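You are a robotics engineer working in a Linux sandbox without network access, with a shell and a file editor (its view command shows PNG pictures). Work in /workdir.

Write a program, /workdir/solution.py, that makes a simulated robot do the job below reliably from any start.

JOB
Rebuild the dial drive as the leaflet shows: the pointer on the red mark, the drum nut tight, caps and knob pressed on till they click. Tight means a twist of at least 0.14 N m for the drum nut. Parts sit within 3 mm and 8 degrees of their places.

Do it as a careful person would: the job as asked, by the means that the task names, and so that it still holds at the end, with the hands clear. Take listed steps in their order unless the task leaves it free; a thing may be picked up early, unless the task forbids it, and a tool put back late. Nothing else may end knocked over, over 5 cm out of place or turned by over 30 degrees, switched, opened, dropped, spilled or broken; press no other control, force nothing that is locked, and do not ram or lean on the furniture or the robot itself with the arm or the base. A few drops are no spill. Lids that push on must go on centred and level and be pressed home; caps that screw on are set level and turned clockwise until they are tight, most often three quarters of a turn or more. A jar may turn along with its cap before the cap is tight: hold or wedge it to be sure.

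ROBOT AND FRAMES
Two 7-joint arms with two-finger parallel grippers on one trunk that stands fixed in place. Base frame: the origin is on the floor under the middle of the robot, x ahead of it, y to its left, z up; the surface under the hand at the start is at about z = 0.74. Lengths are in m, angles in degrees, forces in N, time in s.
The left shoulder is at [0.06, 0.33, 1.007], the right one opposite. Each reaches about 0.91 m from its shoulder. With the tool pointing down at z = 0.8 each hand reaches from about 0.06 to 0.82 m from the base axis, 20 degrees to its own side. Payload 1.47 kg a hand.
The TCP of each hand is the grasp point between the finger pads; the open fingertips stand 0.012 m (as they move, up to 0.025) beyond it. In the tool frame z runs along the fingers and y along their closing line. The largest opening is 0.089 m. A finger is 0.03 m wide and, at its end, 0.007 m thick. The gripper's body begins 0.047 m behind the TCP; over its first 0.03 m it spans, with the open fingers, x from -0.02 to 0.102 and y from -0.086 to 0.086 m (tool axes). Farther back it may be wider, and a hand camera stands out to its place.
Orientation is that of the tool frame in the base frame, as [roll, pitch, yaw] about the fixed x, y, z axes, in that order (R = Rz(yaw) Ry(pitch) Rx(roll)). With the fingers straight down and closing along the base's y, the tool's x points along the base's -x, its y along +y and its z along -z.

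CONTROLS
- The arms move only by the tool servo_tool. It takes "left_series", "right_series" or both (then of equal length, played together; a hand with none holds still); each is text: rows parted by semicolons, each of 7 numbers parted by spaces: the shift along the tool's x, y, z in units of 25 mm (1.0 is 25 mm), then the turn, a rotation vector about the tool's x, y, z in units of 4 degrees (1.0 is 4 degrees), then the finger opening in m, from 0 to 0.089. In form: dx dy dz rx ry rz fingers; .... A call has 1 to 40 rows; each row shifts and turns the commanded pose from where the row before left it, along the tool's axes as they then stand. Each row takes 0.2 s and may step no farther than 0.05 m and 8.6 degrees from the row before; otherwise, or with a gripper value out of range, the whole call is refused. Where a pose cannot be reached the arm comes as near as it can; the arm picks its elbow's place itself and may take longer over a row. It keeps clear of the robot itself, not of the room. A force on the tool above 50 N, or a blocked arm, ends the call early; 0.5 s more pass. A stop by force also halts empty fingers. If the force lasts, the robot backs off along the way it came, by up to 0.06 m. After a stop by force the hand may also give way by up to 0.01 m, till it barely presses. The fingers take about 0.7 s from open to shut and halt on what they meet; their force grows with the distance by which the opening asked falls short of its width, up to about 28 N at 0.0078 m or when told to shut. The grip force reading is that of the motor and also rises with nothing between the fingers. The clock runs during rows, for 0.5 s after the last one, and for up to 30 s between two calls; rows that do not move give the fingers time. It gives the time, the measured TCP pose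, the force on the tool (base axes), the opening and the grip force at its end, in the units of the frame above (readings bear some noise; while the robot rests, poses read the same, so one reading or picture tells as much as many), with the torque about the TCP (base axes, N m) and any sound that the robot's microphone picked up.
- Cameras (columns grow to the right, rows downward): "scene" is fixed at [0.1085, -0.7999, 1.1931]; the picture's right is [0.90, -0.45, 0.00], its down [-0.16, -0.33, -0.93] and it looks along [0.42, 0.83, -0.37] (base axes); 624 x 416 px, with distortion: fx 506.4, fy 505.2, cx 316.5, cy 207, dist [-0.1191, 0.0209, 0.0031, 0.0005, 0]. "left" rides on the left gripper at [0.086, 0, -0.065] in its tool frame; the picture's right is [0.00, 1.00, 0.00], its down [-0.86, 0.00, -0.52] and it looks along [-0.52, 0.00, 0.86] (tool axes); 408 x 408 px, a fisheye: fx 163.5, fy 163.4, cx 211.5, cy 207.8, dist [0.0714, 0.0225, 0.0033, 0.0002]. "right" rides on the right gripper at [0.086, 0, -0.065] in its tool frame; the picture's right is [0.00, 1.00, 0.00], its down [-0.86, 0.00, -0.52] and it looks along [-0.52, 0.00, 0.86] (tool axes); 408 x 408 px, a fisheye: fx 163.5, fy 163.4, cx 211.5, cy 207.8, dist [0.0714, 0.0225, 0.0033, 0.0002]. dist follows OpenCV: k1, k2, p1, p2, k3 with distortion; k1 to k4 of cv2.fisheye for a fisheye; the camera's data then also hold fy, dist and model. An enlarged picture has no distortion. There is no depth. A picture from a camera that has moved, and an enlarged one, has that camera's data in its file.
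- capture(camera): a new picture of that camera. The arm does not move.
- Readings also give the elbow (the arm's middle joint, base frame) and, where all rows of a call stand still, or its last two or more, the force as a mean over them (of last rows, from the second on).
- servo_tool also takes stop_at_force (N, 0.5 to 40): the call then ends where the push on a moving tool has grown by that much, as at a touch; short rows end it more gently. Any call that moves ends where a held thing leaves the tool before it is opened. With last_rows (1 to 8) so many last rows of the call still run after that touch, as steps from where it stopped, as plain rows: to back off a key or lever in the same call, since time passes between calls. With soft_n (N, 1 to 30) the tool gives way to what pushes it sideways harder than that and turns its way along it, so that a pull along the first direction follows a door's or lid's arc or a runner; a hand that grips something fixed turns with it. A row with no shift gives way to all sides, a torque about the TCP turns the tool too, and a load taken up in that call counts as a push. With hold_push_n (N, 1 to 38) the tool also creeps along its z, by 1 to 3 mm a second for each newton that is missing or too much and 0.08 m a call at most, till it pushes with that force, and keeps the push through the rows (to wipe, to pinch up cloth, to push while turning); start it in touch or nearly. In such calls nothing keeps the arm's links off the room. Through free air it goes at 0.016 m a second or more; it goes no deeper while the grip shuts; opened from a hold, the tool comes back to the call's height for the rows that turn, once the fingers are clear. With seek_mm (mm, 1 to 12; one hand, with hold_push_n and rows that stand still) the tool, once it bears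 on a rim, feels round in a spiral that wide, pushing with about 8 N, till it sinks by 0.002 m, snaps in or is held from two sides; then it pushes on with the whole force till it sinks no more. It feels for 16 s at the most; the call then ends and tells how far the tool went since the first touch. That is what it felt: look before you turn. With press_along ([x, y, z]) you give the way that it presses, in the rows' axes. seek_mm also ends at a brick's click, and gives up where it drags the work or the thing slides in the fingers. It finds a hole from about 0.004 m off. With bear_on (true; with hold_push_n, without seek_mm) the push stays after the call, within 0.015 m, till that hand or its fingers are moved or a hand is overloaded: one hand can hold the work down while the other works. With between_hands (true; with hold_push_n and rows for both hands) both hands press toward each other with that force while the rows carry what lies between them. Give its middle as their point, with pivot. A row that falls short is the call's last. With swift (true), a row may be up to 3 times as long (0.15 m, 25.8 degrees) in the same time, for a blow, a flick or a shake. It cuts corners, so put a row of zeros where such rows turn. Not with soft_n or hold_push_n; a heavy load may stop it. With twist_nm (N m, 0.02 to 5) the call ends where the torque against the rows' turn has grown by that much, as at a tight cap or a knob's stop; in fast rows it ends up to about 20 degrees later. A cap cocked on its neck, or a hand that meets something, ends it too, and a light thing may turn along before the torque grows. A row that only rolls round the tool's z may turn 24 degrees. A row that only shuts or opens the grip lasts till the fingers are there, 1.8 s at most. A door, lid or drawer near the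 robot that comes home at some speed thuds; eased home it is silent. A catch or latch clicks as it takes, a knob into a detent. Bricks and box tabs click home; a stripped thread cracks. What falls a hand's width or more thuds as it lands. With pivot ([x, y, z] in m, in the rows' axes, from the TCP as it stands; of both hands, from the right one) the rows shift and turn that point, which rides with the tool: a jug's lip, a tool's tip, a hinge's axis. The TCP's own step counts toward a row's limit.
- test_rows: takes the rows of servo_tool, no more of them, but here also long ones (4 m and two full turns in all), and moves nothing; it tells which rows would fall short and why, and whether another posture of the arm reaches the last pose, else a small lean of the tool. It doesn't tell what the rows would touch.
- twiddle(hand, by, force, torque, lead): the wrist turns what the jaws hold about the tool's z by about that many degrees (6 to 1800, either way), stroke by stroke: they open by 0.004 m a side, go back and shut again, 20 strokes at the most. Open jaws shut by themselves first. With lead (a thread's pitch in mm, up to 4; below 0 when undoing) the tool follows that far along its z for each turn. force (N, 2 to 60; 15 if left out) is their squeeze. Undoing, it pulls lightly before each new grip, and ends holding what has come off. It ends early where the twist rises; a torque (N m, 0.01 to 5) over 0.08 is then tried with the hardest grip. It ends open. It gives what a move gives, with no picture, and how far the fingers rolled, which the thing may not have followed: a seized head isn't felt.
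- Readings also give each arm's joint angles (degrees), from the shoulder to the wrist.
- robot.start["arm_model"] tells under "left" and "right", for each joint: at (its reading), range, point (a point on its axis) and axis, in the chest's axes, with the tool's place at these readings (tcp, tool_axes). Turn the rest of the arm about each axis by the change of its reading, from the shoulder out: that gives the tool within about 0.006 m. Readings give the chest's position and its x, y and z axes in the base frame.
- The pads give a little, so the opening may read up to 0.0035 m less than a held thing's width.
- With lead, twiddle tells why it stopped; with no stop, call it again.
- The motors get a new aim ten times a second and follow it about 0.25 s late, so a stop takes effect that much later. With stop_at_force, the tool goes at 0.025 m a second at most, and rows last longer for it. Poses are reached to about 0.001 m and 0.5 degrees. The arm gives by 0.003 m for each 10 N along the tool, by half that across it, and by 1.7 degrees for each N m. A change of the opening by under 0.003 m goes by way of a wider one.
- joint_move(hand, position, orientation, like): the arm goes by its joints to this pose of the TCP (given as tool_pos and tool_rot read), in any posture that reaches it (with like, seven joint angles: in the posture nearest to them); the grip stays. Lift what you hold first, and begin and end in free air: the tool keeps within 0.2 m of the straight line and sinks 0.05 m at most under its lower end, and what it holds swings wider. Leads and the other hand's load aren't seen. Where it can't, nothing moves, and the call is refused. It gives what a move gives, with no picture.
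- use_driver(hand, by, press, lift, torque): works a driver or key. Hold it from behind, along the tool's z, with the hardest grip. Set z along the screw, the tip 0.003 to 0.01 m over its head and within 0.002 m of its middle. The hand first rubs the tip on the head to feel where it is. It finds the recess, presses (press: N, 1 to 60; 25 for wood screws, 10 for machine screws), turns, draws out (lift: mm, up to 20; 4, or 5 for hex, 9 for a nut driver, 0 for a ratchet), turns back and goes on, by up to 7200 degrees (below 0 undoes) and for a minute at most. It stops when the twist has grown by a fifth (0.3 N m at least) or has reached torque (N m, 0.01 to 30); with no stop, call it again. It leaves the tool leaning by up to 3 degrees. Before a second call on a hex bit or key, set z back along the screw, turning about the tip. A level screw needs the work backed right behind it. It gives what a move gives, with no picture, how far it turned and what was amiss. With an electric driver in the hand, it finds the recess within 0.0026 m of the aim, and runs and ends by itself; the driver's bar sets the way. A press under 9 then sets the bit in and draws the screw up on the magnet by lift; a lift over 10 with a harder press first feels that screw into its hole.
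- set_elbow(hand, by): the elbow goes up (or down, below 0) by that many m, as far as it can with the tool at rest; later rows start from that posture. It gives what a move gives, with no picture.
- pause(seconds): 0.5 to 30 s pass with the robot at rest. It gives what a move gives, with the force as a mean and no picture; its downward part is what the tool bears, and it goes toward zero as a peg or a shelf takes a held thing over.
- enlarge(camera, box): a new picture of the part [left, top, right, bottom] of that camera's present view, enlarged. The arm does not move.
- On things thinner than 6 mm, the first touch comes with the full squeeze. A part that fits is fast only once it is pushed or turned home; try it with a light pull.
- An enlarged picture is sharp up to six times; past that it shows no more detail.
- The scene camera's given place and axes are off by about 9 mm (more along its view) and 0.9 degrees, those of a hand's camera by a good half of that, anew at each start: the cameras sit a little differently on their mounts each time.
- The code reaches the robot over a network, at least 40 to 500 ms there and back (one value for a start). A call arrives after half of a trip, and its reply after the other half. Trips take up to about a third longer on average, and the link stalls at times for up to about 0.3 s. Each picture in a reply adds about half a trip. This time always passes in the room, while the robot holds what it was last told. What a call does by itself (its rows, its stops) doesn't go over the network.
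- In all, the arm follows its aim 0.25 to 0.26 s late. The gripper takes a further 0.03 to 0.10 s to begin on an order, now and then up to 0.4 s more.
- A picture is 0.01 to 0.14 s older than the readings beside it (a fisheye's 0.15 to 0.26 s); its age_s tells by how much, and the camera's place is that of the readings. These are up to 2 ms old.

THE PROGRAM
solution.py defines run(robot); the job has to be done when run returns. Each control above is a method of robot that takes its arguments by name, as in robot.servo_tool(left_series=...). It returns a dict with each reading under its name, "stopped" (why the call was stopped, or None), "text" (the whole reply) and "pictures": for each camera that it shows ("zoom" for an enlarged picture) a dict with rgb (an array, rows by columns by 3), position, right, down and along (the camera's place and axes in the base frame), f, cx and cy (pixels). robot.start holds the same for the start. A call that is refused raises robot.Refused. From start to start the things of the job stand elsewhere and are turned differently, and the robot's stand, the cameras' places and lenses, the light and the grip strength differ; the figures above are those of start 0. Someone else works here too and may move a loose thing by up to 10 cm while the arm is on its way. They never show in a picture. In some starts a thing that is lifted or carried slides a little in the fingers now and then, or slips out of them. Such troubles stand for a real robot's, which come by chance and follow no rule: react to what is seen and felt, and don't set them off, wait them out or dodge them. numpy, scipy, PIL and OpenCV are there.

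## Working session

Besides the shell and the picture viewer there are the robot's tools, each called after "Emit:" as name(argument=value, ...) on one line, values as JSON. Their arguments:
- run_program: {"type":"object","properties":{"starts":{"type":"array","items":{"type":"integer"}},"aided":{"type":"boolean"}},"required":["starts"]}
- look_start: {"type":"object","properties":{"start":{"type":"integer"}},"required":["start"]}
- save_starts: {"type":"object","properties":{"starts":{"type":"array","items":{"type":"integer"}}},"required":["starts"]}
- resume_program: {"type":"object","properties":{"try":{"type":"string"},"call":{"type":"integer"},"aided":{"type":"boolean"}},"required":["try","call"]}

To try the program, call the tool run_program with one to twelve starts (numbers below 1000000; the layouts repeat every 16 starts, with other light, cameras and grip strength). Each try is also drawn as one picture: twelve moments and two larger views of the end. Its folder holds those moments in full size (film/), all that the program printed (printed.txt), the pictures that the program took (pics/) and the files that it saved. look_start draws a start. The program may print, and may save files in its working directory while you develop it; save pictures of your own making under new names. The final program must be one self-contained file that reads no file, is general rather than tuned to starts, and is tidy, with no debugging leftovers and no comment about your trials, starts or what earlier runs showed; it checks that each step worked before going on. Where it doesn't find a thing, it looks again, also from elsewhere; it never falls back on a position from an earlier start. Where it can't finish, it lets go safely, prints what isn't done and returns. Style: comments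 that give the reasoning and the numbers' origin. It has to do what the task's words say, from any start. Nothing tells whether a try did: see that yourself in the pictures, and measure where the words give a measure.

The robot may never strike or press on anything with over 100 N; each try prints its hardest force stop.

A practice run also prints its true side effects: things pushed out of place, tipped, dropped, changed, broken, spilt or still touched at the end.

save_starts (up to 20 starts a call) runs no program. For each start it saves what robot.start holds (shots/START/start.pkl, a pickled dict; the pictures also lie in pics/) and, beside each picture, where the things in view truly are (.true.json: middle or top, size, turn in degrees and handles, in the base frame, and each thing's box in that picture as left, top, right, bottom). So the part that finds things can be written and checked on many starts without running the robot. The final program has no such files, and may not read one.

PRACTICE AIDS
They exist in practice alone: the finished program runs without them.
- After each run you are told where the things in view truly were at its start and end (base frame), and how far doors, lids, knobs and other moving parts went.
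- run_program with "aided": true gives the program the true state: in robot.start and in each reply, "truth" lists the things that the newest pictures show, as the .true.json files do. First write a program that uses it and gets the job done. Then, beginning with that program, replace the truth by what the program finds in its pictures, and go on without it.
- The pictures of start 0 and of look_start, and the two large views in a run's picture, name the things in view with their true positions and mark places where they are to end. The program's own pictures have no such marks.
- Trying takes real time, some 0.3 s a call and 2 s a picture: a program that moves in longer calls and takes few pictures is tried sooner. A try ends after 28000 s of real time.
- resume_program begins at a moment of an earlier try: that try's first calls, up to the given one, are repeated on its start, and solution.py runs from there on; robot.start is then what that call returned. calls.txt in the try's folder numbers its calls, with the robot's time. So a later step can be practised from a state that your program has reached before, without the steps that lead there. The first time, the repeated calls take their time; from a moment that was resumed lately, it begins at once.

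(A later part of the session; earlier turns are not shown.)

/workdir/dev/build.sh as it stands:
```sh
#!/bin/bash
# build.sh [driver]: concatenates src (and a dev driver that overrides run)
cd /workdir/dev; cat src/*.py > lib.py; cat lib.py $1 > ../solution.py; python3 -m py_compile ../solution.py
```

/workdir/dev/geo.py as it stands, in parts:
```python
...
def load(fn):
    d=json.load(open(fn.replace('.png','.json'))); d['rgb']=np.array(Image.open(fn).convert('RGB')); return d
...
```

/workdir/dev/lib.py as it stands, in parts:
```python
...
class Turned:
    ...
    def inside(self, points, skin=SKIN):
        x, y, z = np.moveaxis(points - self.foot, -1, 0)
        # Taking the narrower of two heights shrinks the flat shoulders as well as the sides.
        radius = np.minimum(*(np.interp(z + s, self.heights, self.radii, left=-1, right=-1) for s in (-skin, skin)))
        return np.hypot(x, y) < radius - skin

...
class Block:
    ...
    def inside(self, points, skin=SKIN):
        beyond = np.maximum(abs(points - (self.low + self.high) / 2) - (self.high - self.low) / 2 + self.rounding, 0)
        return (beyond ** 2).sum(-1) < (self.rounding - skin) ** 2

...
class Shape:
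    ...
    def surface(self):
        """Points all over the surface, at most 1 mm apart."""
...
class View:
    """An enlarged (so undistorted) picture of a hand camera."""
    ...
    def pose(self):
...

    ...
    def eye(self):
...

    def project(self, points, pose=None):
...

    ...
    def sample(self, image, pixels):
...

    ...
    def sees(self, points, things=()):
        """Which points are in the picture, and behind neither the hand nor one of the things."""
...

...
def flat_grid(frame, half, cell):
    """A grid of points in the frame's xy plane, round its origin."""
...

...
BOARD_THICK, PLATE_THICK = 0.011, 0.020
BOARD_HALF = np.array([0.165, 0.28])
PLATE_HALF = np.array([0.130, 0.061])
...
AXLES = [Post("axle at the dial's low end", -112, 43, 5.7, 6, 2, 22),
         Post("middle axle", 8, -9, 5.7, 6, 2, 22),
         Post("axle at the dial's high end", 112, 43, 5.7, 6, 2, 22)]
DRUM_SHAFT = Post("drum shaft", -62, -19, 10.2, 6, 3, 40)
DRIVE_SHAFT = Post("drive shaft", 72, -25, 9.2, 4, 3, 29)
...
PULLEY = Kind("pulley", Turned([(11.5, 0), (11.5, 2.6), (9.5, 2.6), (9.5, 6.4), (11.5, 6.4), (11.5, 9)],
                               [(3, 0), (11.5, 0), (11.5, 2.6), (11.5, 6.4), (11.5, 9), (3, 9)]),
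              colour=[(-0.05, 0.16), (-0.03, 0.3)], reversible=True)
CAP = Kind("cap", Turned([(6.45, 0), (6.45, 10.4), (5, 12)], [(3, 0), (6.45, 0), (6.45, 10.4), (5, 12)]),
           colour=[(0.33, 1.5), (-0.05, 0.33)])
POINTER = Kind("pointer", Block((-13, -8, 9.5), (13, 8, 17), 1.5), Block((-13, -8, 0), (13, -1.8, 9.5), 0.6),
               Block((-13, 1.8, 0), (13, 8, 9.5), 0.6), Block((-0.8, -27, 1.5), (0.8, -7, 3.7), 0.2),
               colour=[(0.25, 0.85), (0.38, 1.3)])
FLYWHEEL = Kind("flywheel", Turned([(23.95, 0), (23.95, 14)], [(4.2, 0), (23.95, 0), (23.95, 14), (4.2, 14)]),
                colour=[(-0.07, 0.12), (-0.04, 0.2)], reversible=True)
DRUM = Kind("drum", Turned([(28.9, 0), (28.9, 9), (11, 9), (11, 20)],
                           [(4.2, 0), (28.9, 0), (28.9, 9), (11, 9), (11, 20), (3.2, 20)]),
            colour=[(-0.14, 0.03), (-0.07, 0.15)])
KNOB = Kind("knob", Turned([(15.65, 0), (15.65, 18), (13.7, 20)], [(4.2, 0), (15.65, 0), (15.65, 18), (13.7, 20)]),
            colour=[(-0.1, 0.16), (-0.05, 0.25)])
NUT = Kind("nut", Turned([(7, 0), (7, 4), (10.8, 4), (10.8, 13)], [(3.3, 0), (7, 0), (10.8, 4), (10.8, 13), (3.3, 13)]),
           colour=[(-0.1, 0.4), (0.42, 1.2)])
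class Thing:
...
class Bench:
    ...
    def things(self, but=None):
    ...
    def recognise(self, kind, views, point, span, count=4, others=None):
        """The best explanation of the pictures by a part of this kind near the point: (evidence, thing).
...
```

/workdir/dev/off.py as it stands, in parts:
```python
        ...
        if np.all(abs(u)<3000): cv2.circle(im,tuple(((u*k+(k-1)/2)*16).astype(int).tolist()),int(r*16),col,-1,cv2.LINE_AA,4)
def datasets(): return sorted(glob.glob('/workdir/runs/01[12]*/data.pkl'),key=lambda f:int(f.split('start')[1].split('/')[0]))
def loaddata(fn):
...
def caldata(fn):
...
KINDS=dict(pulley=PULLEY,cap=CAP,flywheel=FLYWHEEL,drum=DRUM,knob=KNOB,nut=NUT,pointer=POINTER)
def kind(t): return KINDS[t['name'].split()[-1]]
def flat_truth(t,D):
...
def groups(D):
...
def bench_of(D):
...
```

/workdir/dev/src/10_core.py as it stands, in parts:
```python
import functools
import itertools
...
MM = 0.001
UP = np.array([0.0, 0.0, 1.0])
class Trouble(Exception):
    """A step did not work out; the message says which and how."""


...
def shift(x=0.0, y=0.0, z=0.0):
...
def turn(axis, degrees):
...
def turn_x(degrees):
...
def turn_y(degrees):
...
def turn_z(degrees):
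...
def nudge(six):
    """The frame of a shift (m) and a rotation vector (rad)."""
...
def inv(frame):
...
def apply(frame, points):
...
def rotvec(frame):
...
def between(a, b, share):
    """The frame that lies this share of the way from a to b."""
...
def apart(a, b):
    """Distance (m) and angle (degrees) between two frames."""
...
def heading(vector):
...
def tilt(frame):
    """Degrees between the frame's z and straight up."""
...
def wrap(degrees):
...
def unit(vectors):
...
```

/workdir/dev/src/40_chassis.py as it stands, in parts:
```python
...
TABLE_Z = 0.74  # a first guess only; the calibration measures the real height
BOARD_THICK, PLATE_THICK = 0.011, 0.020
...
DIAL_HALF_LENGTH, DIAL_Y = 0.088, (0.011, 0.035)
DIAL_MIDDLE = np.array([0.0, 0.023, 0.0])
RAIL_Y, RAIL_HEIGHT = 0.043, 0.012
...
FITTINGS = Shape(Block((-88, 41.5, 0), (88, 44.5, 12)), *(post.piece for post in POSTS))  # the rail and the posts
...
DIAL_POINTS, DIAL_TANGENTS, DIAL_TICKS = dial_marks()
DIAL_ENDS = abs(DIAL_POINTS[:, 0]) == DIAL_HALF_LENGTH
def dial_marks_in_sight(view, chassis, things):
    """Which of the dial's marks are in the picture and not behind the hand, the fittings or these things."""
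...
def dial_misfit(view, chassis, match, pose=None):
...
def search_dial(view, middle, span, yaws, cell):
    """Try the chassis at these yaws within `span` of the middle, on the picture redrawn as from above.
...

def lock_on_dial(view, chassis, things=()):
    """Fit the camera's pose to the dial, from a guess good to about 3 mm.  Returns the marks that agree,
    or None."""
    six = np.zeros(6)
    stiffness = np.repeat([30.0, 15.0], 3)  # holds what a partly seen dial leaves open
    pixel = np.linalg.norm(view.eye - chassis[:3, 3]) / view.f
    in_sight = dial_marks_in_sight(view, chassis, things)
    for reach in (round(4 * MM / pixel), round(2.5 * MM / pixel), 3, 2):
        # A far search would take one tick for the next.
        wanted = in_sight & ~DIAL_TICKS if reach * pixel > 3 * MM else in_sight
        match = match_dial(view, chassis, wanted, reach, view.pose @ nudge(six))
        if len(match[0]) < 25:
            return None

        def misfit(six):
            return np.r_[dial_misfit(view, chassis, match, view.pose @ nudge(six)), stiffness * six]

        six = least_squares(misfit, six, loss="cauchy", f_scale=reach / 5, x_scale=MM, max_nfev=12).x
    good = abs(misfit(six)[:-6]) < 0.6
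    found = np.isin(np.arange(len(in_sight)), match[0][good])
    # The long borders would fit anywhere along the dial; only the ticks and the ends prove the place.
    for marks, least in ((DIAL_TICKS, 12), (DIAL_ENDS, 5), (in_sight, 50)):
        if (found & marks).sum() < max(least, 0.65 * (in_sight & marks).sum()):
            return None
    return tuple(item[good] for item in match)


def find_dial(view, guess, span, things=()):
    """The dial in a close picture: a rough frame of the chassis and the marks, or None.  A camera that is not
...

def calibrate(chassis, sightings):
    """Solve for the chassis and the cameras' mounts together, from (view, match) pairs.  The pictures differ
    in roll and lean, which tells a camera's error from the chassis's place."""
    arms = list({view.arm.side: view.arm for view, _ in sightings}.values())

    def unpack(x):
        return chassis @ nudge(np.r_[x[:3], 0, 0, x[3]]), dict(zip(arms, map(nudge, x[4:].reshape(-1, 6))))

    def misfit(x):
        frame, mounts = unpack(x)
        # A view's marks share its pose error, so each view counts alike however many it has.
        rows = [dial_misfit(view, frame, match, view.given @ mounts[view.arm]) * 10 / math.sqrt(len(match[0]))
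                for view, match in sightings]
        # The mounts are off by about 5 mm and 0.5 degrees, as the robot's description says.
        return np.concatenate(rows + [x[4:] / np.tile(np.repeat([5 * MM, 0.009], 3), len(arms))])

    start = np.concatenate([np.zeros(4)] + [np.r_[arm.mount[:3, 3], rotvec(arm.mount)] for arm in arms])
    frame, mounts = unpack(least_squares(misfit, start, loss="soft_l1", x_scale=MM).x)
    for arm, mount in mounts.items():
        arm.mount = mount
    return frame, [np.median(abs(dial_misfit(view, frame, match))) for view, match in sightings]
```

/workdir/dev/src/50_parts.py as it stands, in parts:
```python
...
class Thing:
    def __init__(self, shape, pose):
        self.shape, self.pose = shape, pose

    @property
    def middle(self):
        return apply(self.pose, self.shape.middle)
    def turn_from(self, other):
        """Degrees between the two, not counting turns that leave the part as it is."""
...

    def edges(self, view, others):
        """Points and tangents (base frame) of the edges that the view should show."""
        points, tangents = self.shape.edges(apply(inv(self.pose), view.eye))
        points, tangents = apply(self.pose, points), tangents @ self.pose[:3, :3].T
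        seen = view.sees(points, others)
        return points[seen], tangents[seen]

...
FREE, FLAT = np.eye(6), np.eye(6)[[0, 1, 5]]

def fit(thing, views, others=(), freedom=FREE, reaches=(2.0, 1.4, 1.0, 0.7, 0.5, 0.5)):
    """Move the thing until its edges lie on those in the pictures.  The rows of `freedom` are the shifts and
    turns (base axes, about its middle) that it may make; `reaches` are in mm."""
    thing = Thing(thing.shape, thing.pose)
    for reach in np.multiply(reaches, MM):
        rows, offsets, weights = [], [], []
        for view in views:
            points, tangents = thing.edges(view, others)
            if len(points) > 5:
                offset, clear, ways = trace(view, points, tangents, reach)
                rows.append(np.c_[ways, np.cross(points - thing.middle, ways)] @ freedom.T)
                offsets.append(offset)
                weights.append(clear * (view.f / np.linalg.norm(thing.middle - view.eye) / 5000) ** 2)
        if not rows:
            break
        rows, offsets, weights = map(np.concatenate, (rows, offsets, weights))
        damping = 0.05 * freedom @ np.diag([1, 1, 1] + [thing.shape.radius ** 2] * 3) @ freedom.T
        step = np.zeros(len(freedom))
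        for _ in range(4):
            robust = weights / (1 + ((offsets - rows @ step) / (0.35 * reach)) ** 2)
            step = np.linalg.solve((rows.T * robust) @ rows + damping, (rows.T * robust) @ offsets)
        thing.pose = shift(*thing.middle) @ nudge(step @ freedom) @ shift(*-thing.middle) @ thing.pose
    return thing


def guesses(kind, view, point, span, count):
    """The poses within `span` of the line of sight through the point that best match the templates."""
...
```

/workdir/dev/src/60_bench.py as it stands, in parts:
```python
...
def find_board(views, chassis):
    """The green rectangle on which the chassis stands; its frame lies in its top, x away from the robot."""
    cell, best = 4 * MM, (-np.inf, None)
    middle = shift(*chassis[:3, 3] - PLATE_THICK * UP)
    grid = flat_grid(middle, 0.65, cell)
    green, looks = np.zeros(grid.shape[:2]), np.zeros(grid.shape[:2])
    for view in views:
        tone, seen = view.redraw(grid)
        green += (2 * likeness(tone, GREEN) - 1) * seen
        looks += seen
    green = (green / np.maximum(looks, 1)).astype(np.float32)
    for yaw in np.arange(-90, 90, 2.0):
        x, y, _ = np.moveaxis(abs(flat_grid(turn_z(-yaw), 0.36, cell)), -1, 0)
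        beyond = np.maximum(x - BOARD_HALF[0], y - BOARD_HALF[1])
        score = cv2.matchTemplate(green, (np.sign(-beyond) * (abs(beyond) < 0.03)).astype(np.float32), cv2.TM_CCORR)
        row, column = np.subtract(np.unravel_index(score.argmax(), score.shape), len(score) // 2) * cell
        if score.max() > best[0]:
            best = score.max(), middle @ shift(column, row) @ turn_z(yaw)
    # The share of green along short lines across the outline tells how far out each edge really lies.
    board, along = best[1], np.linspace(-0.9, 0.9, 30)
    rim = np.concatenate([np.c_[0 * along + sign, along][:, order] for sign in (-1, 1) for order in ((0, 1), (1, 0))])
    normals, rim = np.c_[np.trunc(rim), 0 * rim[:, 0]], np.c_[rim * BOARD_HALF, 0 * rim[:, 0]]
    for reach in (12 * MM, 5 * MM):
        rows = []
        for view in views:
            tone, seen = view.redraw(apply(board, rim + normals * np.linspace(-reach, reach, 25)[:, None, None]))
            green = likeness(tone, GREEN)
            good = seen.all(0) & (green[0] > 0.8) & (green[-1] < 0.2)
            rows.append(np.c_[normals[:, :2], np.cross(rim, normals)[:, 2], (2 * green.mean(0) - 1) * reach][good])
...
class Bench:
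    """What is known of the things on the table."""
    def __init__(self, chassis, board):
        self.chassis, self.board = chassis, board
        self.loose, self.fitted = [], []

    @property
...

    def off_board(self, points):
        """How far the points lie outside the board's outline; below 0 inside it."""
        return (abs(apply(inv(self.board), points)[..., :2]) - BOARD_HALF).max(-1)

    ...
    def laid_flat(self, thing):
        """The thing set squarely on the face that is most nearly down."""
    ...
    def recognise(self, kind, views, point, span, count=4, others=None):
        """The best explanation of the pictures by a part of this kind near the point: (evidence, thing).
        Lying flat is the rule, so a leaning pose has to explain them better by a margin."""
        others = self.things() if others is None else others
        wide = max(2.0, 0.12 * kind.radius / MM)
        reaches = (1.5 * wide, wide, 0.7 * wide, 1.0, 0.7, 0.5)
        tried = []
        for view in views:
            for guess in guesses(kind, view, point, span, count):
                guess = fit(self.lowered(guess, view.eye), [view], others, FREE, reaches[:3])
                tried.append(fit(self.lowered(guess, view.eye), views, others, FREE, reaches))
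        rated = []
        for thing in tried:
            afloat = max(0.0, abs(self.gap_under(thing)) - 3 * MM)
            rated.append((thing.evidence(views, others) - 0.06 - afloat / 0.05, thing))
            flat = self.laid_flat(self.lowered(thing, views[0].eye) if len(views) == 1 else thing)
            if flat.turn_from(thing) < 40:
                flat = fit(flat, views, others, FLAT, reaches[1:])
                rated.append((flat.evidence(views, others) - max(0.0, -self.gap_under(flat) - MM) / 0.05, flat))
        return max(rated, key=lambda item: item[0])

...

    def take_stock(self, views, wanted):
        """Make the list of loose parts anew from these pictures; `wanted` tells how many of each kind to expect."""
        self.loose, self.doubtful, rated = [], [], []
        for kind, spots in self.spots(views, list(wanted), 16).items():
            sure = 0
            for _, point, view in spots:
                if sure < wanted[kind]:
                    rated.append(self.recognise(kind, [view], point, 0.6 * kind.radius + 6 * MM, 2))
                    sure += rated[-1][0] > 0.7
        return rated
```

```bash
cd /workdir/dev
cat > src/20_arm.py <<'EOF'
# ---------------------------------------------------------------- the arms

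OPEN = 0.089
FINGERS_DOWN = turn_y(180)
# The hand camera in the tool frame, as the robot's description gives it.
CAMERA = shift(0.086, 0, -0.065) @ turn_y(-31.1) @ turn_z(90)


def fingertip(gap):
    """How far the fingertips stand beyond the TCP.  The fingers swing on 55 mm links; touching the
    board gave 12.3 mm when open, 21.2 mm at a gap of 60 mm and 25.4 mm at 20 mm."""
    return math.sqrt(0.055 ** 2 - (gap / 2 - 0.009) ** 2) - 0.0297


def hand_frame(point, yaw, lean=0.0):
    """Fingers down at this point.  At yaw 0 the camera is on the robot's side of the fingers; a
    positive lean points the fingers away from the camera's side."""
    return shift(*point) @ turn_z(yaw) @ turn_y(-lean) @ FINGERS_DOWN


class Arm:
    def __init__(self, robot, side):
        self.robot, self.side = robot, side
        self.sign = 1 if side == "left" else -1
        self.shoulder = np.add(robot.start["chest position"], robot.start["arm_model"][side]["point"][0])
        self.mount = np.eye(4)  # from the camera's given place to its true one
        self.gap_asked = OPEN
        self.load = None  # what the fingers hold, as a Thing in the tool frame
        self.heard = ""
        self.note(robot.start)
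        self.aim = self.pose  # rows count from the commanded pose, so it is tracked here

    def note(self, reply):
        self.reply = reply
        self.pose = shift(*reply[self.side + "_tool_pos"])
        self.pose[:3, :3] = Rotation.from_euler("xyz", reply[self.side + "_tool_rot"], degrees=True).as_matrix()
        self.gap = reply[self.side + "_finger_gap"]
        self.force = np.array(reply[self.side + "_wrist_force"])
        self.heard += str(reply.get("heard") or "")
        self.at_rest = False
        return reply

    def bearing(self, point):
        return heading(np.asarray(point)[:2] - self.shoulder[:2])

    def yaw_for(self, point, roll):
        return self.bearing(point) + self.sign * roll

    def posture(self, frames):
        """With the elbow up: the wrist's place, its distance from the shoulder, its roll (0 where the camera
        points back at the arm) and its bend.  From the arm model: the upper arm is 0.295 m long, the forearm
        0.354 m, and the wrist lies 0.247 m behind the TCP and 0.076 m off the tool's axis."""
        origin, axes, elbow = frames[..., :3, 3], frames[..., :3, :3], self.shoulder + 0.2 * UP
        for _ in range(3):
            side = unit(np.einsum("...i,...ij->...j", elbow - origin, axes) * (1, 1, 0))
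            wrist = origin + np.einsum("...ij,...j->...i", axes, 0.076 * side - 0.247 * UP)
            stretch = np.linalg.norm(wrist - self.shoulder, axis=-1, keepdims=True)
            way = (wrist - self.shoulder) / stretch
            along = (0.295 ** 2 - 0.354 ** 2 + stretch ** 2) / (2 * stretch)
            rise = np.sqrt(np.maximum(0.295 ** 2 - along ** 2, 0))
            elbow = self.shoulder + along * way + rise * unit(UP - way * way[..., 2:])
        roll = self.sign * np.degrees(np.arctan2(side[..., 1], side[..., 0])) % 360
        bend = np.degrees(np.arccos(np.clip((unit(wrist - elbow) * axes[..., 2]).sum(-1), -1, 1)))
        return wrist, stretch[..., 0], roll, bend

    def strain(self, frames):
        """How awkward the hand frames are for this arm; infinite where it cannot take them.  The roll's end
        stops lie at 5 and 355 degrees, and a straight arm or wrist cannot move every way."""
        _, stretch, roll, bend = self.posture(frames)
        possible = (abs(stretch - 0.44) < 0.193) & (abs(roll - 180) < 160) & (abs(bend - 90) < 62)
        return np.where(possible, (np.maximum(stretch - 0.58, 0) / 0.04) ** 2 + abs(roll - 50) / 300, np.inf)

    def play(self, frames, hold=0, **options):
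        """Run one row for each frame and `hold` still rows; returns why the call was stopped, or None."""
        frames = list(frames)
        frames += [frames[-1] if frames else self.aim] * hold
        for first in range(0, len(frames), 40):
            rows, chunk = [], frames[first:first + 40]
            for before, after in zip([self.aim] + chunk, chunk):
                step = inv(before) @ after
                rows.append([*step[:3, 3] / 0.025, *np.degrees(rotvec(step)) / 4, self.gap_asked])
            text = ";".join(" ".join(f"{value:.5f}" for value in row) for row in rows)
            self.note(self.robot.servo_tool(**{self.side + "_series": text}, **options))
            self.aim = chunk[-1]
            if self.reply["stopped"]:
                self.aim = self.pose
                break
        return self.reply["stopped"]

    def path(self, start, goal, step):
        distance, angle = apart(start, goal)
        count = max(1, math.ceil(distance / step), math.ceil(angle / 8))
        return [between(start, goal, (k + 1) / count) for k in range(count)]

    def line(self, goal, step=0.02, hold=0, **options):
        return self.play(self.path(self.aim, goal, step), hold, **options)

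    def swing(self, start, goal, step):
        """A straight path on which the wrist rolls the way that has no end stop in it."""
        rolls, leans = [], []
        for frame in (start, goal):
            yaw, roll = heading(frame[:3, 1]) - 90, self.posture(frame)[2]
            rolls.append(roll + wrap(self.sign * (yaw - self.bearing(frame[:3, 3])) - roll))
            leans.append(turn_z(-yaw) @ shift(*-frame[:3, 3]) @ frame)
        count = max(1, math.ceil(apart(start, goal)[0] / step), math.ceil(abs(rolls[1] - rolls[0]) / 12))
        while True:
            frames = []
            for share in np.arange(1, count + 1) / count:
                point = (1 - share) * start[:3, 3] + share * goal[:3, 3]
                yaw = self.yaw_for(point, (1 - share) * rolls[0] + share * rolls[1])
                frames.append(shift(*point) @ turn_z(yaw) @ between(*leans, share))
            if all(apart(a, b)[1] < 8.2 for a, b in zip([start] + frames, frames)):
                return frames
            count += 1

    def travel(self, goal, height):
        """Straight up to the height, across, and straight down to the goal."""
        lifted = shift(z=max(0.0, height - self.aim[2, 3])) @ self.aim
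        above = shift(z=max(0.0, height - goal[2, 3])) @ goal
        # The arm lags and cuts corners, so it waits a row at each of them.
        frames = self.path(self.aim, lifted, 0.03) + [lifted] if lifted[2, 3] > self.aim[2, 3] + MM else []
        frames += self.swing(lifted, above, 0.04)
        if above[2, 3] > goal[2, 3] + MM:
            frames += [above] + self.path(above, goal, 0.02)
        stopped = self.play(frames, hold=1)
        if apart(self.pose, goal)[0] > 3 * MM:
            self.rest()
        distance, angle = apart(self.pose, goal)
        if stopped or distance > 8 * MM or angle > 4:
            self.aim = self.pose
            raise Trouble(f"the {self.side} arm did not get to {goal[:3, 3].round(3)} ({stopped or 'out of reach'})")

    def home_in(self, goal, within=0.4 * MM):
        """The joints stick by about 0.6 mm at the tool, so correct by the reading until the tool is at the goal."""
        for _ in range(5):
            distance, angle = apart(self.pose, goal)
            if distance < within and angle < 0.5:
                break
            self.aim = self.pose
            self.line(goal if distance > 1.5 * MM else between(self.pose, goal, 0.8), 0.01, hold=1)
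        self.aim = self.pose

    def fingers(self, gap):
        self.gap_asked = float(np.clip(gap, 0, OPEN))
        self.play([], hold=2)

    def rest(self):
        """A picture is up to 0.26 s older than its pose, so the arm has to have come to rest first."""
        if not self.at_rest:
            self.note(self.robot.pause(seconds=0.6))
            self.at_rest = True

    def reset_posture(self, goal):
        """Go by the joints to the plain elbow-up posture, which is far from all joint limits."""
        like = [-self.sign * self.bearing(goal[:3, 3]), -10, 0, 125, 0, 65, float(self.posture(goal)[2]) - 180]
        angles = Rotation.from_matrix(goal[:3, :3]).as_euler("xyz", degrees=True)
        self.note(self.robot.joint_move(hand=self.side, position=goal[:3, 3].tolist(),
                                        orientation=angles.tolist(), like=like))
        self.aim = goal if apart(goal, self.pose)[0] < 3 * MM else self.pose

    def look(self, point, radius):
        """An enlarged picture of the ball of this radius round the point."""
        self.rest()
        lens = self.robot.start["pictures"][self.side]
        x, y, z = apply(inv(self.pose @ CAMERA @ self.mount), point)
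        off_axis = math.atan2(math.hypot(x, y), z)
        bent = off_axis * (1 + sum(k * off_axis ** (2 * n + 2) for n, k in enumerate(lens["dist"])))
        middle = np.array([lens["cx"], lens["cy"]]) + lens["f"] * bent * unit(np.array([x, y]))
        # A sixth of the picture is the most that an enlargement resolves.
        size = min(lens["rgb"].shape[:2])
        half = int(np.clip(lens["f"] * math.atan(radius / math.hypot(x, y, z)), size / 12, size / 4))
        u, v = np.clip(middle, half, size - half).astype(int).tolist()
        reply = self.robot.enlarge(camera=self.side, box=[u - half, v - half, u + half, v + half])
        return View(reply["pictures"]["zoom"], self)

    def frames_to_see(self, point, distance, roll, lean):
        """Hand frames that put the point in the middle of the picture, tipped ever more toward the shoulder."""
        frame = hand_frame((0, 0, 0), self.sign * roll, lean) @ shift(*-apply(CAMERA, (0, 0, distance)))
        return np.array([shift(*point) @ turn_z(self.bearing(point)) @ turn_y(-tip) @ frame for tip in range(0, 36, 5)])


EOF
cat > src/70_plan.py <<'EOF'
# ---------------------------------------------------------------- room for the hand, and where to grip

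@functools.lru_cache
def hand_points(gap):
    """Points on the fingers, and on the gripper's body, the camera and the wrist (tool frame)."""
    def block(xs, ys, zs):
        return [(x, sign * y, z) for x in xs for y in ys for z in zs for sign in (-1, 1)]

    side, tip = gap / 2 / MM, fingertip(gap) / MM
    fingers = (block(np.linspace(-15, 15, 9), side + np.array([0, 3.5, 7]), [tip])
               + block((-15, 15), (side, side + 8), tip - np.array([4, 8, 12, 16, 24, 32]))
               + block(np.linspace(-15, 15, 9), (side + 12, side + 16), [tip - 18]))
    body = (block((-15, 15), (side + 8, side + 30), [tip - 42]) + block((-20, 0, 20), (10, 30, 50, 70, 86), [-47])
            + block((45, 70, 102), (8, 25), [-47])
            + block((-50, 50), [15], (-90, -130, -170)) + block((-25, 25), [45], (-90, -130, -170)))
    return np.array(fingers) * MM, np.array(body) * MM


class Terrain:
    """Maps of the heights that a hand has to stay above, in cells of 1 mm in the board's frame."""
    HALF = np.array([450, 600])

    def __init__(self, bench, but=None):
        self.bench, self.to_cells = bench, np.diag([1 / MM, 1 / MM, 1, 1]) @ inv(bench.board)
        self.to_cells[:2, 3] += self.HALF + 0.5
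        x, y = np.ogrid[-self.HALF[0]:self.HALF[0], -self.HALF[1]:self.HALF[1]]
        behind, beside = x * MM - BOARD_HALF[0], abs(y) * MM - BOARD_HALF[1]
        heights = np.where((abs(x) * MM < BOARD_HALF[0]) & (beside < 0), 0, -BOARD_THICK).astype(np.float32)
        plate = flat_grid(bench.chassis, PLATE_HALF, 0.7 * MM).reshape(-1, 3)
        for points in [plate] + [apply(thing.pose, thing.shape.surface) for thing in bench.things(but)[2:]]:
            np.maximum.at(heights, *self.cells(points))
        self.tight, self.wide = (cv2.dilate(heights, cv2.getStructuringElement(cv2.MORPH_ELLIPSE, (size, size)))
                                 for size in (4 + 1, 24 + 1))
        # What stands round the board is not measured but given room: behind it the leaflet, which rises
        # at 55 degrees to 0.265 m; beside it a basket or a tray with a 50 mm rim, and cloth up to 0.15 m.
        self.clutter = np.maximum(np.clip(1.43 * (behind - 0.01), 0, 0.27),
                                  np.clip(np.minimum(5 * (beside - 0.015), 0.035 + 0.7 * beside), 0, 0.15)) - BOARD_THICK

    def cells(self, points):
        local = apply(self.to_cells, points)
        return tuple(np.clip(local[..., k].astype(int), 0, 2 * self.HALF[k] - 1) for k in (0, 1)), local[..., 2]

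    def clearances(self, frames, points, *maps):
        """For each map and frame, the least height of the points (given in that frame) above the map."""
        cells, z = self.cells(points @ frames[:, :3, :3].transpose(0, 2, 1) + frames[:, None, :3, 3])
        return [(z - heights[cells]).min(1) for heights in maps]

    def cost(self, arm, frames, gaps):
        """How ill the hand frames suit the arm and the room, with the fingers at each of these gaps."""
        cost = np.full(len(frames), np.inf)
        upright = np.flatnonzero(frames[:, 2, 2] < -0.42)  # beyond 65 degrees the wrist comes down on the table
        cost[upright] = arm.strain(frames[upright]) + 4 * (1 + frames[upright, 2, 2])
        fingers, body = (np.concatenate(points) for points in zip(*map(hand_points, gaps)))
        left = np.flatnonzero(np.isfinite(cost))
        for some in np.array_split(left, len(left) // 2000 + 1):
            tight, wide, loose = self.clearances(frames[some], fingers, self.tight, self.wide, self.clutter)
            solid, doubtful = self.clearances(frames[some], body, self.wide, self.clutter)
            wrist = arm.posture(frames[some])[0][:, 2] - self.bench.table_z
            cost[some] += np.where((tight > 0.9 * MM) & (solid > 8 * MM) & (wrist > 0.11), 0, np.inf)
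            cost[some] += (np.maximum(3 * MM - tight, 0) / (3 * MM)) ** 2 + np.clip(-wide / 0.008, 0, 1)
            cost[some] += (np.maximum(-loose, 0) + np.maximum(0.01 - doubtful, 0)) / 0.02
        return cost

    def safe_height(self, arm, goal):
        """The TCP height at which the hand and its load pass 12 mm over all that lies on the way."""
        frames = np.array([arm.aim] + arm.swing(arm.aim, goal, 0.015))
        points = [*hand_points(round(arm.gap, 3)), *hand_points(arm.gap_asked)]
        if arm.load:
            points.append(apply(arm.load.pose, arm.load.shape.sample))
        clearance = np.minimum(*self.clearances(frames, np.concatenate(points), self.wide, self.clutter))
        return (frames[:, 2, 3] - clearance).max() + 12 * MM

    def free_spots(self, radius, arms, count):
        """Places on the board with this much room round them, the ones nearest to both arms first."""
        room = cv2.distanceTransform((abs(self.tight) < MM).astype(np.uint8), cv2.DIST_L2, 5) * MM
        points = flat_grid(self.bench.board, BOARD_HALF, 0.01).reshape(-1, 3)
        room = room[self.cells(points)[0]]
        far = np.max([np.linalg.norm(points[:, :2] - arm.shoulder[:2], axis=1) for arm in arms], 0)
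        spots = []
        for k in np.argsort(np.maximum(far, 0.56) - 3 * np.minimum(room - radius, 0.03)):
            if room[k] > radius and len(spots) < count and all(np.linalg.norm(points[k] - s) > 0.07 for s in spots):
                spots.append(points[k])
        return spots


# Where the pads can take each part: turn about its z (degrees), width, the half-length and the range of
# heights of the patch that they touch (mm).  On a round part the patch is a line.
HOLDS = {PULLEY: [(0, 23, 0, 0, 9)], CAP: [(0, 13, 0, 0, 10.4)], FLYWHEEL: [(0, 48, 0, 0, 14)],
         DRUM: [(0, 22, 0, 9, 20), (0, 58, 0, 0, 9)], KNOB: [(0, 32, 0, 0, 18)], NUT: [(0, 22, 0, 4, 13)],
         POINTER: [(0, 16, 12, 3, 16), (180, 16, 12, 3, 16), (90, 26, 7, 3, 16), (270, 26, 7, 3, 16)]}
SPARE = 12 * MM  # how much wider than the part the fingers open


@functools.lru_cache
def grips(kind):
    """All ways to hold a part, as batches (width, hand frames in the part's frame, costs), the best first."""
    batches = []
    for spin, width, half, low, high in HOLDS[kind]:
        width, tip, frames, costs = width * MM, fingertip(width * MM), [], []
        patch = np.array([(x, 0, z) for x in np.arange(-half, half + 0.1) for z in np.arange(low + 0.25, high, 0.5)]) * MM
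        rest = apply(turn_z(-spin), kind.surface[::3])
        rest = rest[abs(rest[:, 1]) > width / 2 + MM]  # what sticks out into the fingers' way
        for lean, offset, depth in itertools.product(range(-180, 180, 10), range(-12, 13, 3), (-1.5, 0, 1.5, 3, 4.5, 6)):
            frame = hand_frame(patch.mean(0), 0, lean) @ shift(-offset * MM, 0, depth * MM - tip)
            (x, _, z), (rest_x, _, rest_z) = apply(inv(frame), patch).T, apply(inv(frame), rest).T
            share = ((abs(x) < 13.5 * MM) & (z < tip - 0.5 * MM)).mean()
            if share > (0.25 if half else 0.45) and not ((abs(rest_x) < 17 * MM) & (rest_z < tip + 1.4 * MM)).any():
                frames.append(turn_z(spin) @ frame)
                costs.append(5 * (1 - share) ** 2 + (offset / 12) ** 2 + 1.5 * abs(math.sin(math.radians(lean))))
        order = np.argsort(costs)
        batches += [(width, np.array(frames)[some], np.array(costs)[some])
                    for some in np.array_split(order, len(order) // 40)]
    return sorted(batches, key=lambda batch: batch[2][0])


def spun(kind, pose, step=10):
    """The poses that differ from this one by turns that leave the part as it is."""
    if not kind.round:
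        return pose[None]
    flips = [np.eye(4), shift(z=kind.height) @ turn_x(180)][:1 + kind.reversible]
    return np.array([pose @ flip @ turn_z(angle) for flip in flips for angle in range(0, 360, step)])


def best_poses(terrain, arm, poses, extra, width, frames):
    """For each grip (hand frame in the part's frame) the least cost among the part's poses, and that pose.
    The pads have to close about level, or one of them would come down on the part."""
    hands = poses[:, None] @ frames
    slope = abs(hands[..., 2, 1])
    cost = np.full(slope.shape, np.inf)
    cost[slope < 0.3] = terrain.cost(arm, hands[slope < 0.3], (width, width + SPARE))
    cost += 8 * slope + np.reshape(extra, (-1, 1))
    return cost.min(0), poses[cost.argmin(0)]


Plan = collections.namedtuple("Plan", "cost arm width grip start")


def plan_move(terrain, arms, thing, goals, extra=0.0):
    """The arm and the grip that best take the thing from where it lies to one of the goal poses."""
    best, starts = Plan(np.inf, *[None] * 4), spun(thing.shape, thing.pose)
    for (width, frames, costs), (arm, handicap) in itertools.product(grips(thing.shape), arms):
        if costs[0] > best.cost:
            break
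        taking, start = best_poses(terrain, arm, starts, 0.0, width, frames)
        total = costs + taking + handicap
        hopeful = np.flatnonzero(total < best.cost)
        if len(hopeful):
            total = total[hopeful] + best_poses(terrain, arm, goals, extra, width, frames[hopeful])[0]
            if total.min() < best.cost:
                k = hopeful[total.argmin()]
                best = Plan(total.min(), arm, width, frames[k], start[k])
    return best


def resting_poses(kind, spots, on_side):
    """Poses in which to put a part down on these spots, and their costs.  Let go within 24 degrees of upright it
    drops onto its foot (none tips over below 40); `on_side` is the half-way stop for a part that is upside down."""
    leans = [(0, 0), (12, 1), (24, 3)] + [(90, 12)] * on_side
    axes = [(0, 1, 0), (0, -1, 0)] + [(1, 0, 0), (-1, 0, 0)] * (not kind.round)
    poses, costs = [], []
    for (lean, cost), axis in itertools.product(leans, axes):
        if lean or axis == axes[0]:
            leaning = turn(axis, lean) @ shift(*-kind.middle)
            leaning = shift(z=-apply(leaning, kind.surface)[:, 2].min()) @ leaning
            for (rank, spot), yaw in itertools.product(enumerate(spots), range(0, 360, 20)):
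                poses.append(shift(*spot) @ turn_z(yaw) @ leaning)
                costs.append(cost + 0.2 * rank)
    return np.array(poses), np.array(costs)


EOF
sed -i 's/^import functools/import collections\nimport functools/' src/10_core.py
./build.sh; cat > t24.py <<'EOF'
from off import *
class Rb: start=pickle.load(open('../shots/0/start.pkl','rb'))
A=[Arm(Rb,'left'),Arm(Rb,'right')]
print(A[0].posture(A[0].pose),A[1].posture(A[1].pose))
t0=time.time(); print({k.name:sum(len(b[1]) for b in grips(k)) for k in KINDS.values()},time.time()-t0)
def seat(k,b,post):
    return b.chassis@(shift(-.056,.043,.0025) if k is POINTER else shift(*post.foot[:2],dict(pulley=6,cap=15,drum=6,flywheel=4,knob=18,nut=32)[k.name]*MM))
def desc(p):
    if p.arm is None: return 'NONE'
    h=p.start@p.grip; k=None
    return f"{p.cost:.1f}{p.arm.side[0]} w{p.width*1000:.0f} a{180-tilt(p.grip):.0f} h{180-tilt(h):.0f} r{p.arm.posture(h)[2]:.0f} x{apply(inv(p.grip),(0,0,.007))[0]*1000:.0f}"
for fn in datasets()[int(sys.argv[1])::2]:
    D=caldata(fn); b,_=bench_of(D); t0=time.time()
    L=[(b.recognise(kind(t),V,np.array(t['centre']),.012)[1] if t['tilt'] else flat_truth(t,D)) for t,V in groups(D)]
    b.loose=list(L); out=''; t0=time.time()
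    ax=sorted(AXLES,key=lambda p:apply(b.chassis,p.foot)[1])
    for k in KINDS.values():
        for th,post in zip(sorted([t for t in L if t.shape is k],key=lambda t:t.middle[1]),ax if k in(PULLEY,CAP) else [DRUM_SHAFT if k in(DRUM,NUT) else DRIVE_SHAFT]):
            T=Terrain(b,th); S=seat(k,b,post)
            p=plan_move(T,[(a,0) for a in A],th,spun(k,S))
            if p.cost>3 :
                out+=f"\n   {k.name} t{tilt(th.pose):.0f} {th.middle} {desc(p)}"
                if p.cost>6: out+=' | relay '+desc(plan_move(T,[(a,0) for a in A],th,*resting_poses(k,T.free_spots(k.radius+.012,A,3),False)))
            b.loose.remove(th); b.fitted.append(Thing(k,S))
    print(D['n'],round(time.time()-t0),out)
EOF
export OMP_NUM_THREADS=1; python3 t24.py 0 > o0.txt 2>&1 & python3 t24.py 1 > o1.txt 2>&1; wait; cat o0.txt o1.txt
```

```text
(array([0.36, 0.21, 1.27]), array(0.42), np.float64(22.34394659243563), np.float64(85.89282748337176)) (array([ 0.39, -0.27,  1.26]), array(0.42), np.float64(9.834293405367038), np.float64(83.88541672912837))
{'pulley': 1280, 'cap': 1276, 'flywheel': 1410, 'drum': 1373, 'knob': 1366, 'nut': 1280, 'pointer': 4830} 3.7879831790924072
16 7 
   pulley t0 [0.62 0.16 0.76] 3.8l w23 a170 h10 r91 x-0
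   pulley t0 [0.44 0.18 0.74] 8.2l w23 a20 h20 r133 x8 | relay 6.2l w23 a0 h0 r110 x6
   cap t0 [ 0.45 -0.07  0.76] 3.4l w13 a20 h20 r52 x8
   pointer t0 [0.49 0.08 0.76] 4.2r w26 a10 h10 r33 x-0
18 4 
   pointer t90 [ 0.3  -0.11  0.75] NONE | relay NONE
20 5 
   pulley t0 [ 0.58 -0.06  0.75] 3.9r w23 a170 h10 r28 x-3
   cap t0 [0.73 0.1  0.76] 5.0r w13 a30 h30 r34 x11
   cap t0 [0.67 0.14 0.76] 3.2l w13 a10 h10 r55 x3
   drum t0 [ 0.79 -0.18  0.76] 3.2r w58 a20 h20 r36 x8
   pointer t0 [ 0.61 -0.28  0.76] 3.4r w26 a10 h10 r62 x3
22 4 
24 4 
26 6 
   pulley t90 [0.76 0.   0.75] NONE | relay NONE
   cap t0 [0.41 0.06 0.75] NONE | relay NONE
28 5 
   pulley t0 [0.61 0.19 0.76] 3.1l w23 a170 h10 r46 x3
31 4 
   nut t57 [0.4  0.27 0.75] 7.6l w22 a30 h27 r57 x-8 | relay 8.0l w22 a20 h37 r47 x-11
(array([0.36, 0.21, 1.27]), array(0.42), np.float64(22.34394659243563), np.float64(85.89282748337176)) (array([ 0.39, -0.27,  1.26]), array(0.42), np.float64(9.834293405367038), np.float64(83.88541672912837))
{'pulley': 1280, 'cap': 1276, 'flywheel': 1410, 'drum': 1373, 'knob': 1366, 'nut': 1280, 'pointer': 4830} 3.783521890640259
17 6 
19 5 
21 4 
   pointer t26 [ 0.37 -0.3   0.75] 3.0l w16 a10 h16 r90 x-0
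23 4 
25 5 
   pulley t53 [ 0.33 -0.04  0.75] 4.9r w23 a20 h33 r113 x1
   flywheel t21 [ 0.32 -0.38  0.76] 4.8r w48 a40 h19 r173 x9
27 4 
   pulley t0 [0.78 0.2  0.76] 5.3l w23 a20 h20 r149 x-8
   pointer t0 [ 0.6  -0.17  0.76] 5.8r w26 a20 h20 r175 x-2
29 5 
   pointer t90 [ 0.34 -0.24  0.75] NONE | relay 7.0l w26 a30 h60 r305 x-8
```

```bash
cd /workdir/dev && python3 - <<'EOF'
s=open('src/70_plan.py').read()
a=s.index('# Where the pads can take'); b=s.index('def spun(')
s=s[:a]+'''# Where the pads can take each part: turn about its z (degrees), width, the half-length and the range of
# heights of the patch that they touch (mm).  On a round part the patch is a line.
HOLDS = {PULLEY: [(0, 23, 0, 0, 9)], CAP: [(0, 13, 0, 0, 10.4)], FLYWHEEL: [(0, 48, 0, 0, 14)],
         DRUM: [(0, 22, 0, 9, 20), (0, 58, 0, 0, 9)], KNOB: [(0, 32, 0, 0, 18)], NUT: [(0, 22, 0, 4, 13)],
         POINTER: [(0, 16, 12, 1, 16), (180, 16, 12, 1, 16), (90, 26, 7, 1, 16), (270, 26, 7, 1, 16)]}
SPARE = 9 * MM  # how much wider than the part the fingers open


@functools.lru_cache
def grips(kind):
    """All ways to hold a part, as batches (width, hand frames in the part's frame, costs), the best first."""
    batches = []
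    for spin, width, half, low, high in HOLDS[kind]:
        width, tip, frames, costs = width * MM, fingertip(width * MM), [], []
        patch = np.array([(x, 0, z) for x in np.arange(-half, half + 0.1) for z in np.arange(low + 0.25, high, 0.5)]) * MM
        rest = apply(turn_z(-spin), kind.surface[::3])
        rest = rest[abs(rest[:, 1]) > width / 2 + MM]  # what sticks out into the fingers' way
        offsets = [sign * offset for offset in (4, 7, 9.5, 11.5, 13, 15.5, 18) for sign in (-1, 1)] + [0]
        for lean, offset, depth in itertools.product(range(-180, 180, 10), offsets, np.arange(-3, 7, 1.5)):
            frame = hand_frame(patch.mean(0), 0, lean) @ shift(-offset * MM, 0, depth * MM - tip)
            (x, _, z), (rest_x, _, rest_z) = apply(inv(frame), patch).T, apply(inv(frame), rest).T
            share = ((abs(x) < 14 * MM) & (z < tip - 0.5 * MM)).mean() * (1.6 if half else 1)  # a face has more to give
            if share > 0.38 and not ((abs(rest_x) < 17 * MM) & (rest_z < tip + 1.4 * MM)).any():
                frames.append(turn_z(spin) @ frame)
                costs.append(6 * max(0, 1 - share) ** 2 + (offset / 12) ** 2 + 1.5 * abs(math.sin(math.radians(lean))))
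        order = np.argsort(costs)
        batches += [(width, np.array(frames)[some], np.array(costs)[some])
                    for some in np.array_split(order, len(order) // 60)]
    return sorted(batches, key=lambda batch: batch[2][0])


'''+s[b:]
a=s.index('def resting_poses')
s=s[:a]+'''def resting_poses(kind, spots):
    """Poses in which to put a part down on these spots, and their costs.  Let go at a lean it drops onto its foot:
    none tips over below 40 degrees, a flat one below 65.  On its side is the last resort, and the half-way stop
    for a part that is upside down."""
    leans = [(0, 0), (12, 1), (24, 3), (90, 9)] + [(40, 5)] * bool(kind.width > 2.5 * kind.height)
    axes = [(0, 1, 0), (0, -1, 0)] + [(1, 0, 0), (-1, 0, 0)] * (not kind.round)
    poses, costs = [], []
    for (lean, cost), axis in itertools.product(leans, axes):
        leaning = turn(axis, lean) @ shift(*-kind.middle)
        lowest = apply(leaning, kind.surface)[:, 2].min()
        if (lean or axis == axes[0]) and (kind.round or lowest > -0.016):  # not on the pointer's needle
            for (rank, spot), yaw in itertools.product(enumerate(spots), range(0, 360, 20)):
                poses.append(shift(*spot - lowest * UP) @ turn_z(yaw) @ leaning)
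                costs.append(cost + 0.2 * rank)
    return np.array(poses), np.array(costs)


'''
s=s.replace('''def best_poses(''','''def aligned(kind, pose, like):
    """The same pose, told so that it is as near as can be to another."""
    if kind.reversible and pose[:3, 2] @ like[:3, 2] < 0:
        pose = pose @ shift(z=kind.height) @ turn_x(180)
    return pose @ turn_z(heading(like[:3, 1] @ pose[:3, :3]) - 90) if kind.round else pose


def best_poses(''')
s=s.replace('''        return cost

    def safe_height''','''        for failed in self.bench.failed:  # try something else where a grip has gone wrong
            near = np.linalg.norm(frames[:, :3, 3] - failed[:3, 3], axis=1) < 0.02
            cost += 3 * (near & (abs((frames[:, :3, :3] * failed[:3, :3]).sum(1)).min(1) > 0.97))
        return cost

    def safe_height''')
open('src/70_plan.py','w').write(s)

s=open('src/50_parts.py').read()
s=s.replace('''        self.shape, self.pose = shape, pose
''','''        self.shape, self.pose = shape, pose
        self.flat = False  # whether it lies squarely on the ground
        self.views = []  # the close pictures in which it was checked
''')
s=s.replace('''def fit(thing, views, others=(), freedom=FREE, reaches=(2.0, 1.4, 1.0, 0.7, 0.5, 0.5)):
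    """Move the thing until its edges lie on those in the pictures.  The rows of `freedom` are the shifts and
    turns (base axes, about its middle) that it may make; `reaches` are in mm."""
    thing = Thing(thing.shape, thing.pose)
''','''def fit(thing, views, others=(), freedom=FREE, reaches=(2.0, 1.4, 1.0, 0.7, 0.5, 0.5), stay=0.0):
    """Move the thing until its edges lie on those in the pictures.  The rows of `freedom` are the shifts and
    turns (base axes, about its middle) that it may make; `reaches` are in mm.  `stay` holds each of these moves
    back as much as so many edge points would."""
    thing, moved, stay = Thing(thing.shape, thing.pose), np.zeros(len(freedom)), stay * np.ones(len(freedom))
''')
s=s.replace('''            step = np.linalg.solve((rows.T * robust) @ rows + damping, (rows.T * robust) @ offsets)
''','''            step = np.linalg.solve((rows.T * robust) @ rows + damping + np.diag(stay),
                                   (rows.T * robust) @ offsets - stay * moved)
        moved += step
''')
s=s.replace('''    def edges(self, view, others):''','''    def overlap(self, others):
        """The largest share of this thing's surface that lies within one of the others."""
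        points = apply(self.pose, self.shape.sample)
        return max([other.shape.inside(apply(inv(other.pose), points)).mean() for other in others], default=0.0)

    def edges(self, view, others):''')
open('src/50_parts.py','w').write(s)

s=open('src/60_bench.py').read()
a=s.index('    def take_stock')
s=s[:a]+'''    def take_stock(self, views, wanted):
        """Make the list of loose parts anew from these pictures; `wanted` tells how many of each kind to expect.
        Runners-up are kept as leads, in case a close look shows that a part is something else."""
        self.loose, self.leads, rated = [], [], []
        for kind, spots in self.spots(views, list(wanted), 14).items():
            sure = 0
            for _, point, view in spots:
                if sure < wanted[kind]:
                    # A second picture from another side tells a solid from a stain or a picture on the leaflet.
                    ball = point + kind.radius * np.r_[np.eye(3), -np.eye(3)]
                    also = [other for other in views if other is not view and other.sees(ball).all()]
                    evidence, thing = self.recognise(kind, [view] + also[:1], point, 0.6 * kind.radius + 6 * MM, 2)
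                    if evidence > 0.35 and thing.overlap(self.things()[2:]) < 0.1:
                        rated.append((evidence + 0.3 * kind.width, thing))  # a chance fit is rarer on a big outline
                        sure += evidence > 0.75
        for _, thing in sorted(rated, key=lambda item: -item[0]):
            room = sum(other.shape is thing.shape for other in self.loose) < wanted[thing.shape]
            clear = all(max(thing.overlap([other]), other.overlap([thing])) < 0.1 for other in self.loose)
            (self.loose if room and clear else self.leads).append(thing)


'''
s=s.replace('''        self.loose, self.fitted = [], []
''','''        self.loose, self.leads, self.fitted = [], [], []
        self.failed = []  # hand frames of grips that went wrong
''')
s=s.replace('''        for view in views:
            for guess in guesses(kind, view, point, span, count):''','''        for view in views[-2:]:
            for guess in guesses(kind, view, point, span, count):''')
s=s.replace('''                flat = fit(flat, views, others, FLAT, reaches[1:])
''','''                flat = fit(flat, views, others, FLAT, reaches[1:])
                flat.flat = True
''')
s=s.replace('''    def off_board(self''','''    def move_chassis(self, frame):
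        for thing in self.fitted:
            thing.pose = frame @ inv(self.chassis) @ thing.pose
        self.chassis = frame

    def off_board(self''')
s=s.replace('''    # The share of green along short lines across the outline tells how far out each edge really lies.
    board, along = best[1], np.linspace(-0.9, 0.9, 30)
''','''    return refine_board(best[1], views)


def refine_board(board, views):
    """The share of green along short lines across the outline tells how far out each edge really lies."""
    along = np.linspace(-0.95, 0.95, 60)
''')
open('src/60_bench.py','w').write(s)

s=open('src/40_chassis.py').read()
s=s.replace('''def lock_on_dial(view, chassis, things=()):
    """Fit the camera's pose to the dial, from a guess good to about 3 mm.  Returns the marks that agree,
    or None."""''','''def lock_on_dial(view, chassis, things=(), ends=5):
    """Fit the camera's pose to the dial, from a guess good to about 3 mm.  Returns the marks that agree, of which
    at least `ends` lie on the dial's ends, or None."""''')
s=s.replace("((DIAL_TICKS, 12), (DIAL_ENDS, 5), (in_sight, 50))","((DIAL_TICKS, 8), (DIAL_ENDS, ends), (in_sight, 35))")
s=s.replace('''def calibrate(''','''def place_chassis(view, chassis, match):
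    """The chassis slid and turned on the board to suit the marks that a calibrated camera found."""
    def moved(x):
        return chassis @ nudge(np.r_[x[:2], 0, 0, 0, x[2]])

    return moved(least_squares(lambda x: dial_misfit(view, moved(x), match), np.zeros(3), loss="soft_l1", x_scale=MM).x)


def find_red_mark(view, chassis):
    """Where along the dial the red mark lies, or None.  The mark is 6 mm wide."""
    along = np.arange(-DIAL_HALF_LENGTH, DIAL_HALF_LENGTH, 0.25 * MM)
    points = apply(chassis, np.c_[along, 0 * along + 0.027, 0 * along])
    tone = view.sample(view.tone, view.project(points))
    redness = np.convolve((tone[:, 0] - tone[:, 1]) * view.sees(points), np.hanning(33) / 16, "same")
    return along[redness.argmax()] if redness.max() > 0.5 else None


def calibrate(''')
open('src/40_chassis.py','w').write(s)
EOF
cat > src/80_job.py <<'EOF'
# ---------------------------------------------------------------- looking

class Observer:
    """Moves the arms about, one at a time, and keeps the picture of the bench up to date."""

    def __init__(self, robot):
        self.arms = [Arm(robot, "left"), Arm(robot, "right")]
        self.out = list(self.arms)  # the arms that are over the board
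        self.bench, self.red_mark = None, None
        self.missing = collections.Counter({PULLEY: 3, CAP: 3, POINTER: 1, FLYWHEEL: 1, DRUM: 1, KNOB: 1, NUT: 1})
        self.surveys = 0

    def park(self, arm):
        point = (0.36, arm.sign * 0.42, 1.02)
        goal = hand_frame(point, arm.yaw_for(point, 40))
        arm.travel(goal, Terrain(self.bench).safe_height(arm, goal))
        self.out.remove(arm)

    def go(self, arm, goal):
        for other in list(self.out):
            if other is not arm:
                self.park(other)
        self.out = [arm]
        arm.travel(goal, Terrain(self.bench).safe_height(arm, goal))

    def choice_of_arms(self):
        """The arms with their handicaps: the one that is out already goes first."""
        return [(arm, 0.0 if arm in self.out else 0.6) for arm in self.arms]

    def see(self, point, distance, radius, roll=30, lean=0, arm=None, unlike=()):
        """Take a picture of the point, at about this roll and lean, and from another side than the `unlike` views."""
        terrain, options = Terrain(self.bench), []
        for candidate, handicap in [(arm, 0.0)] if arm else self.choice_of_arms():
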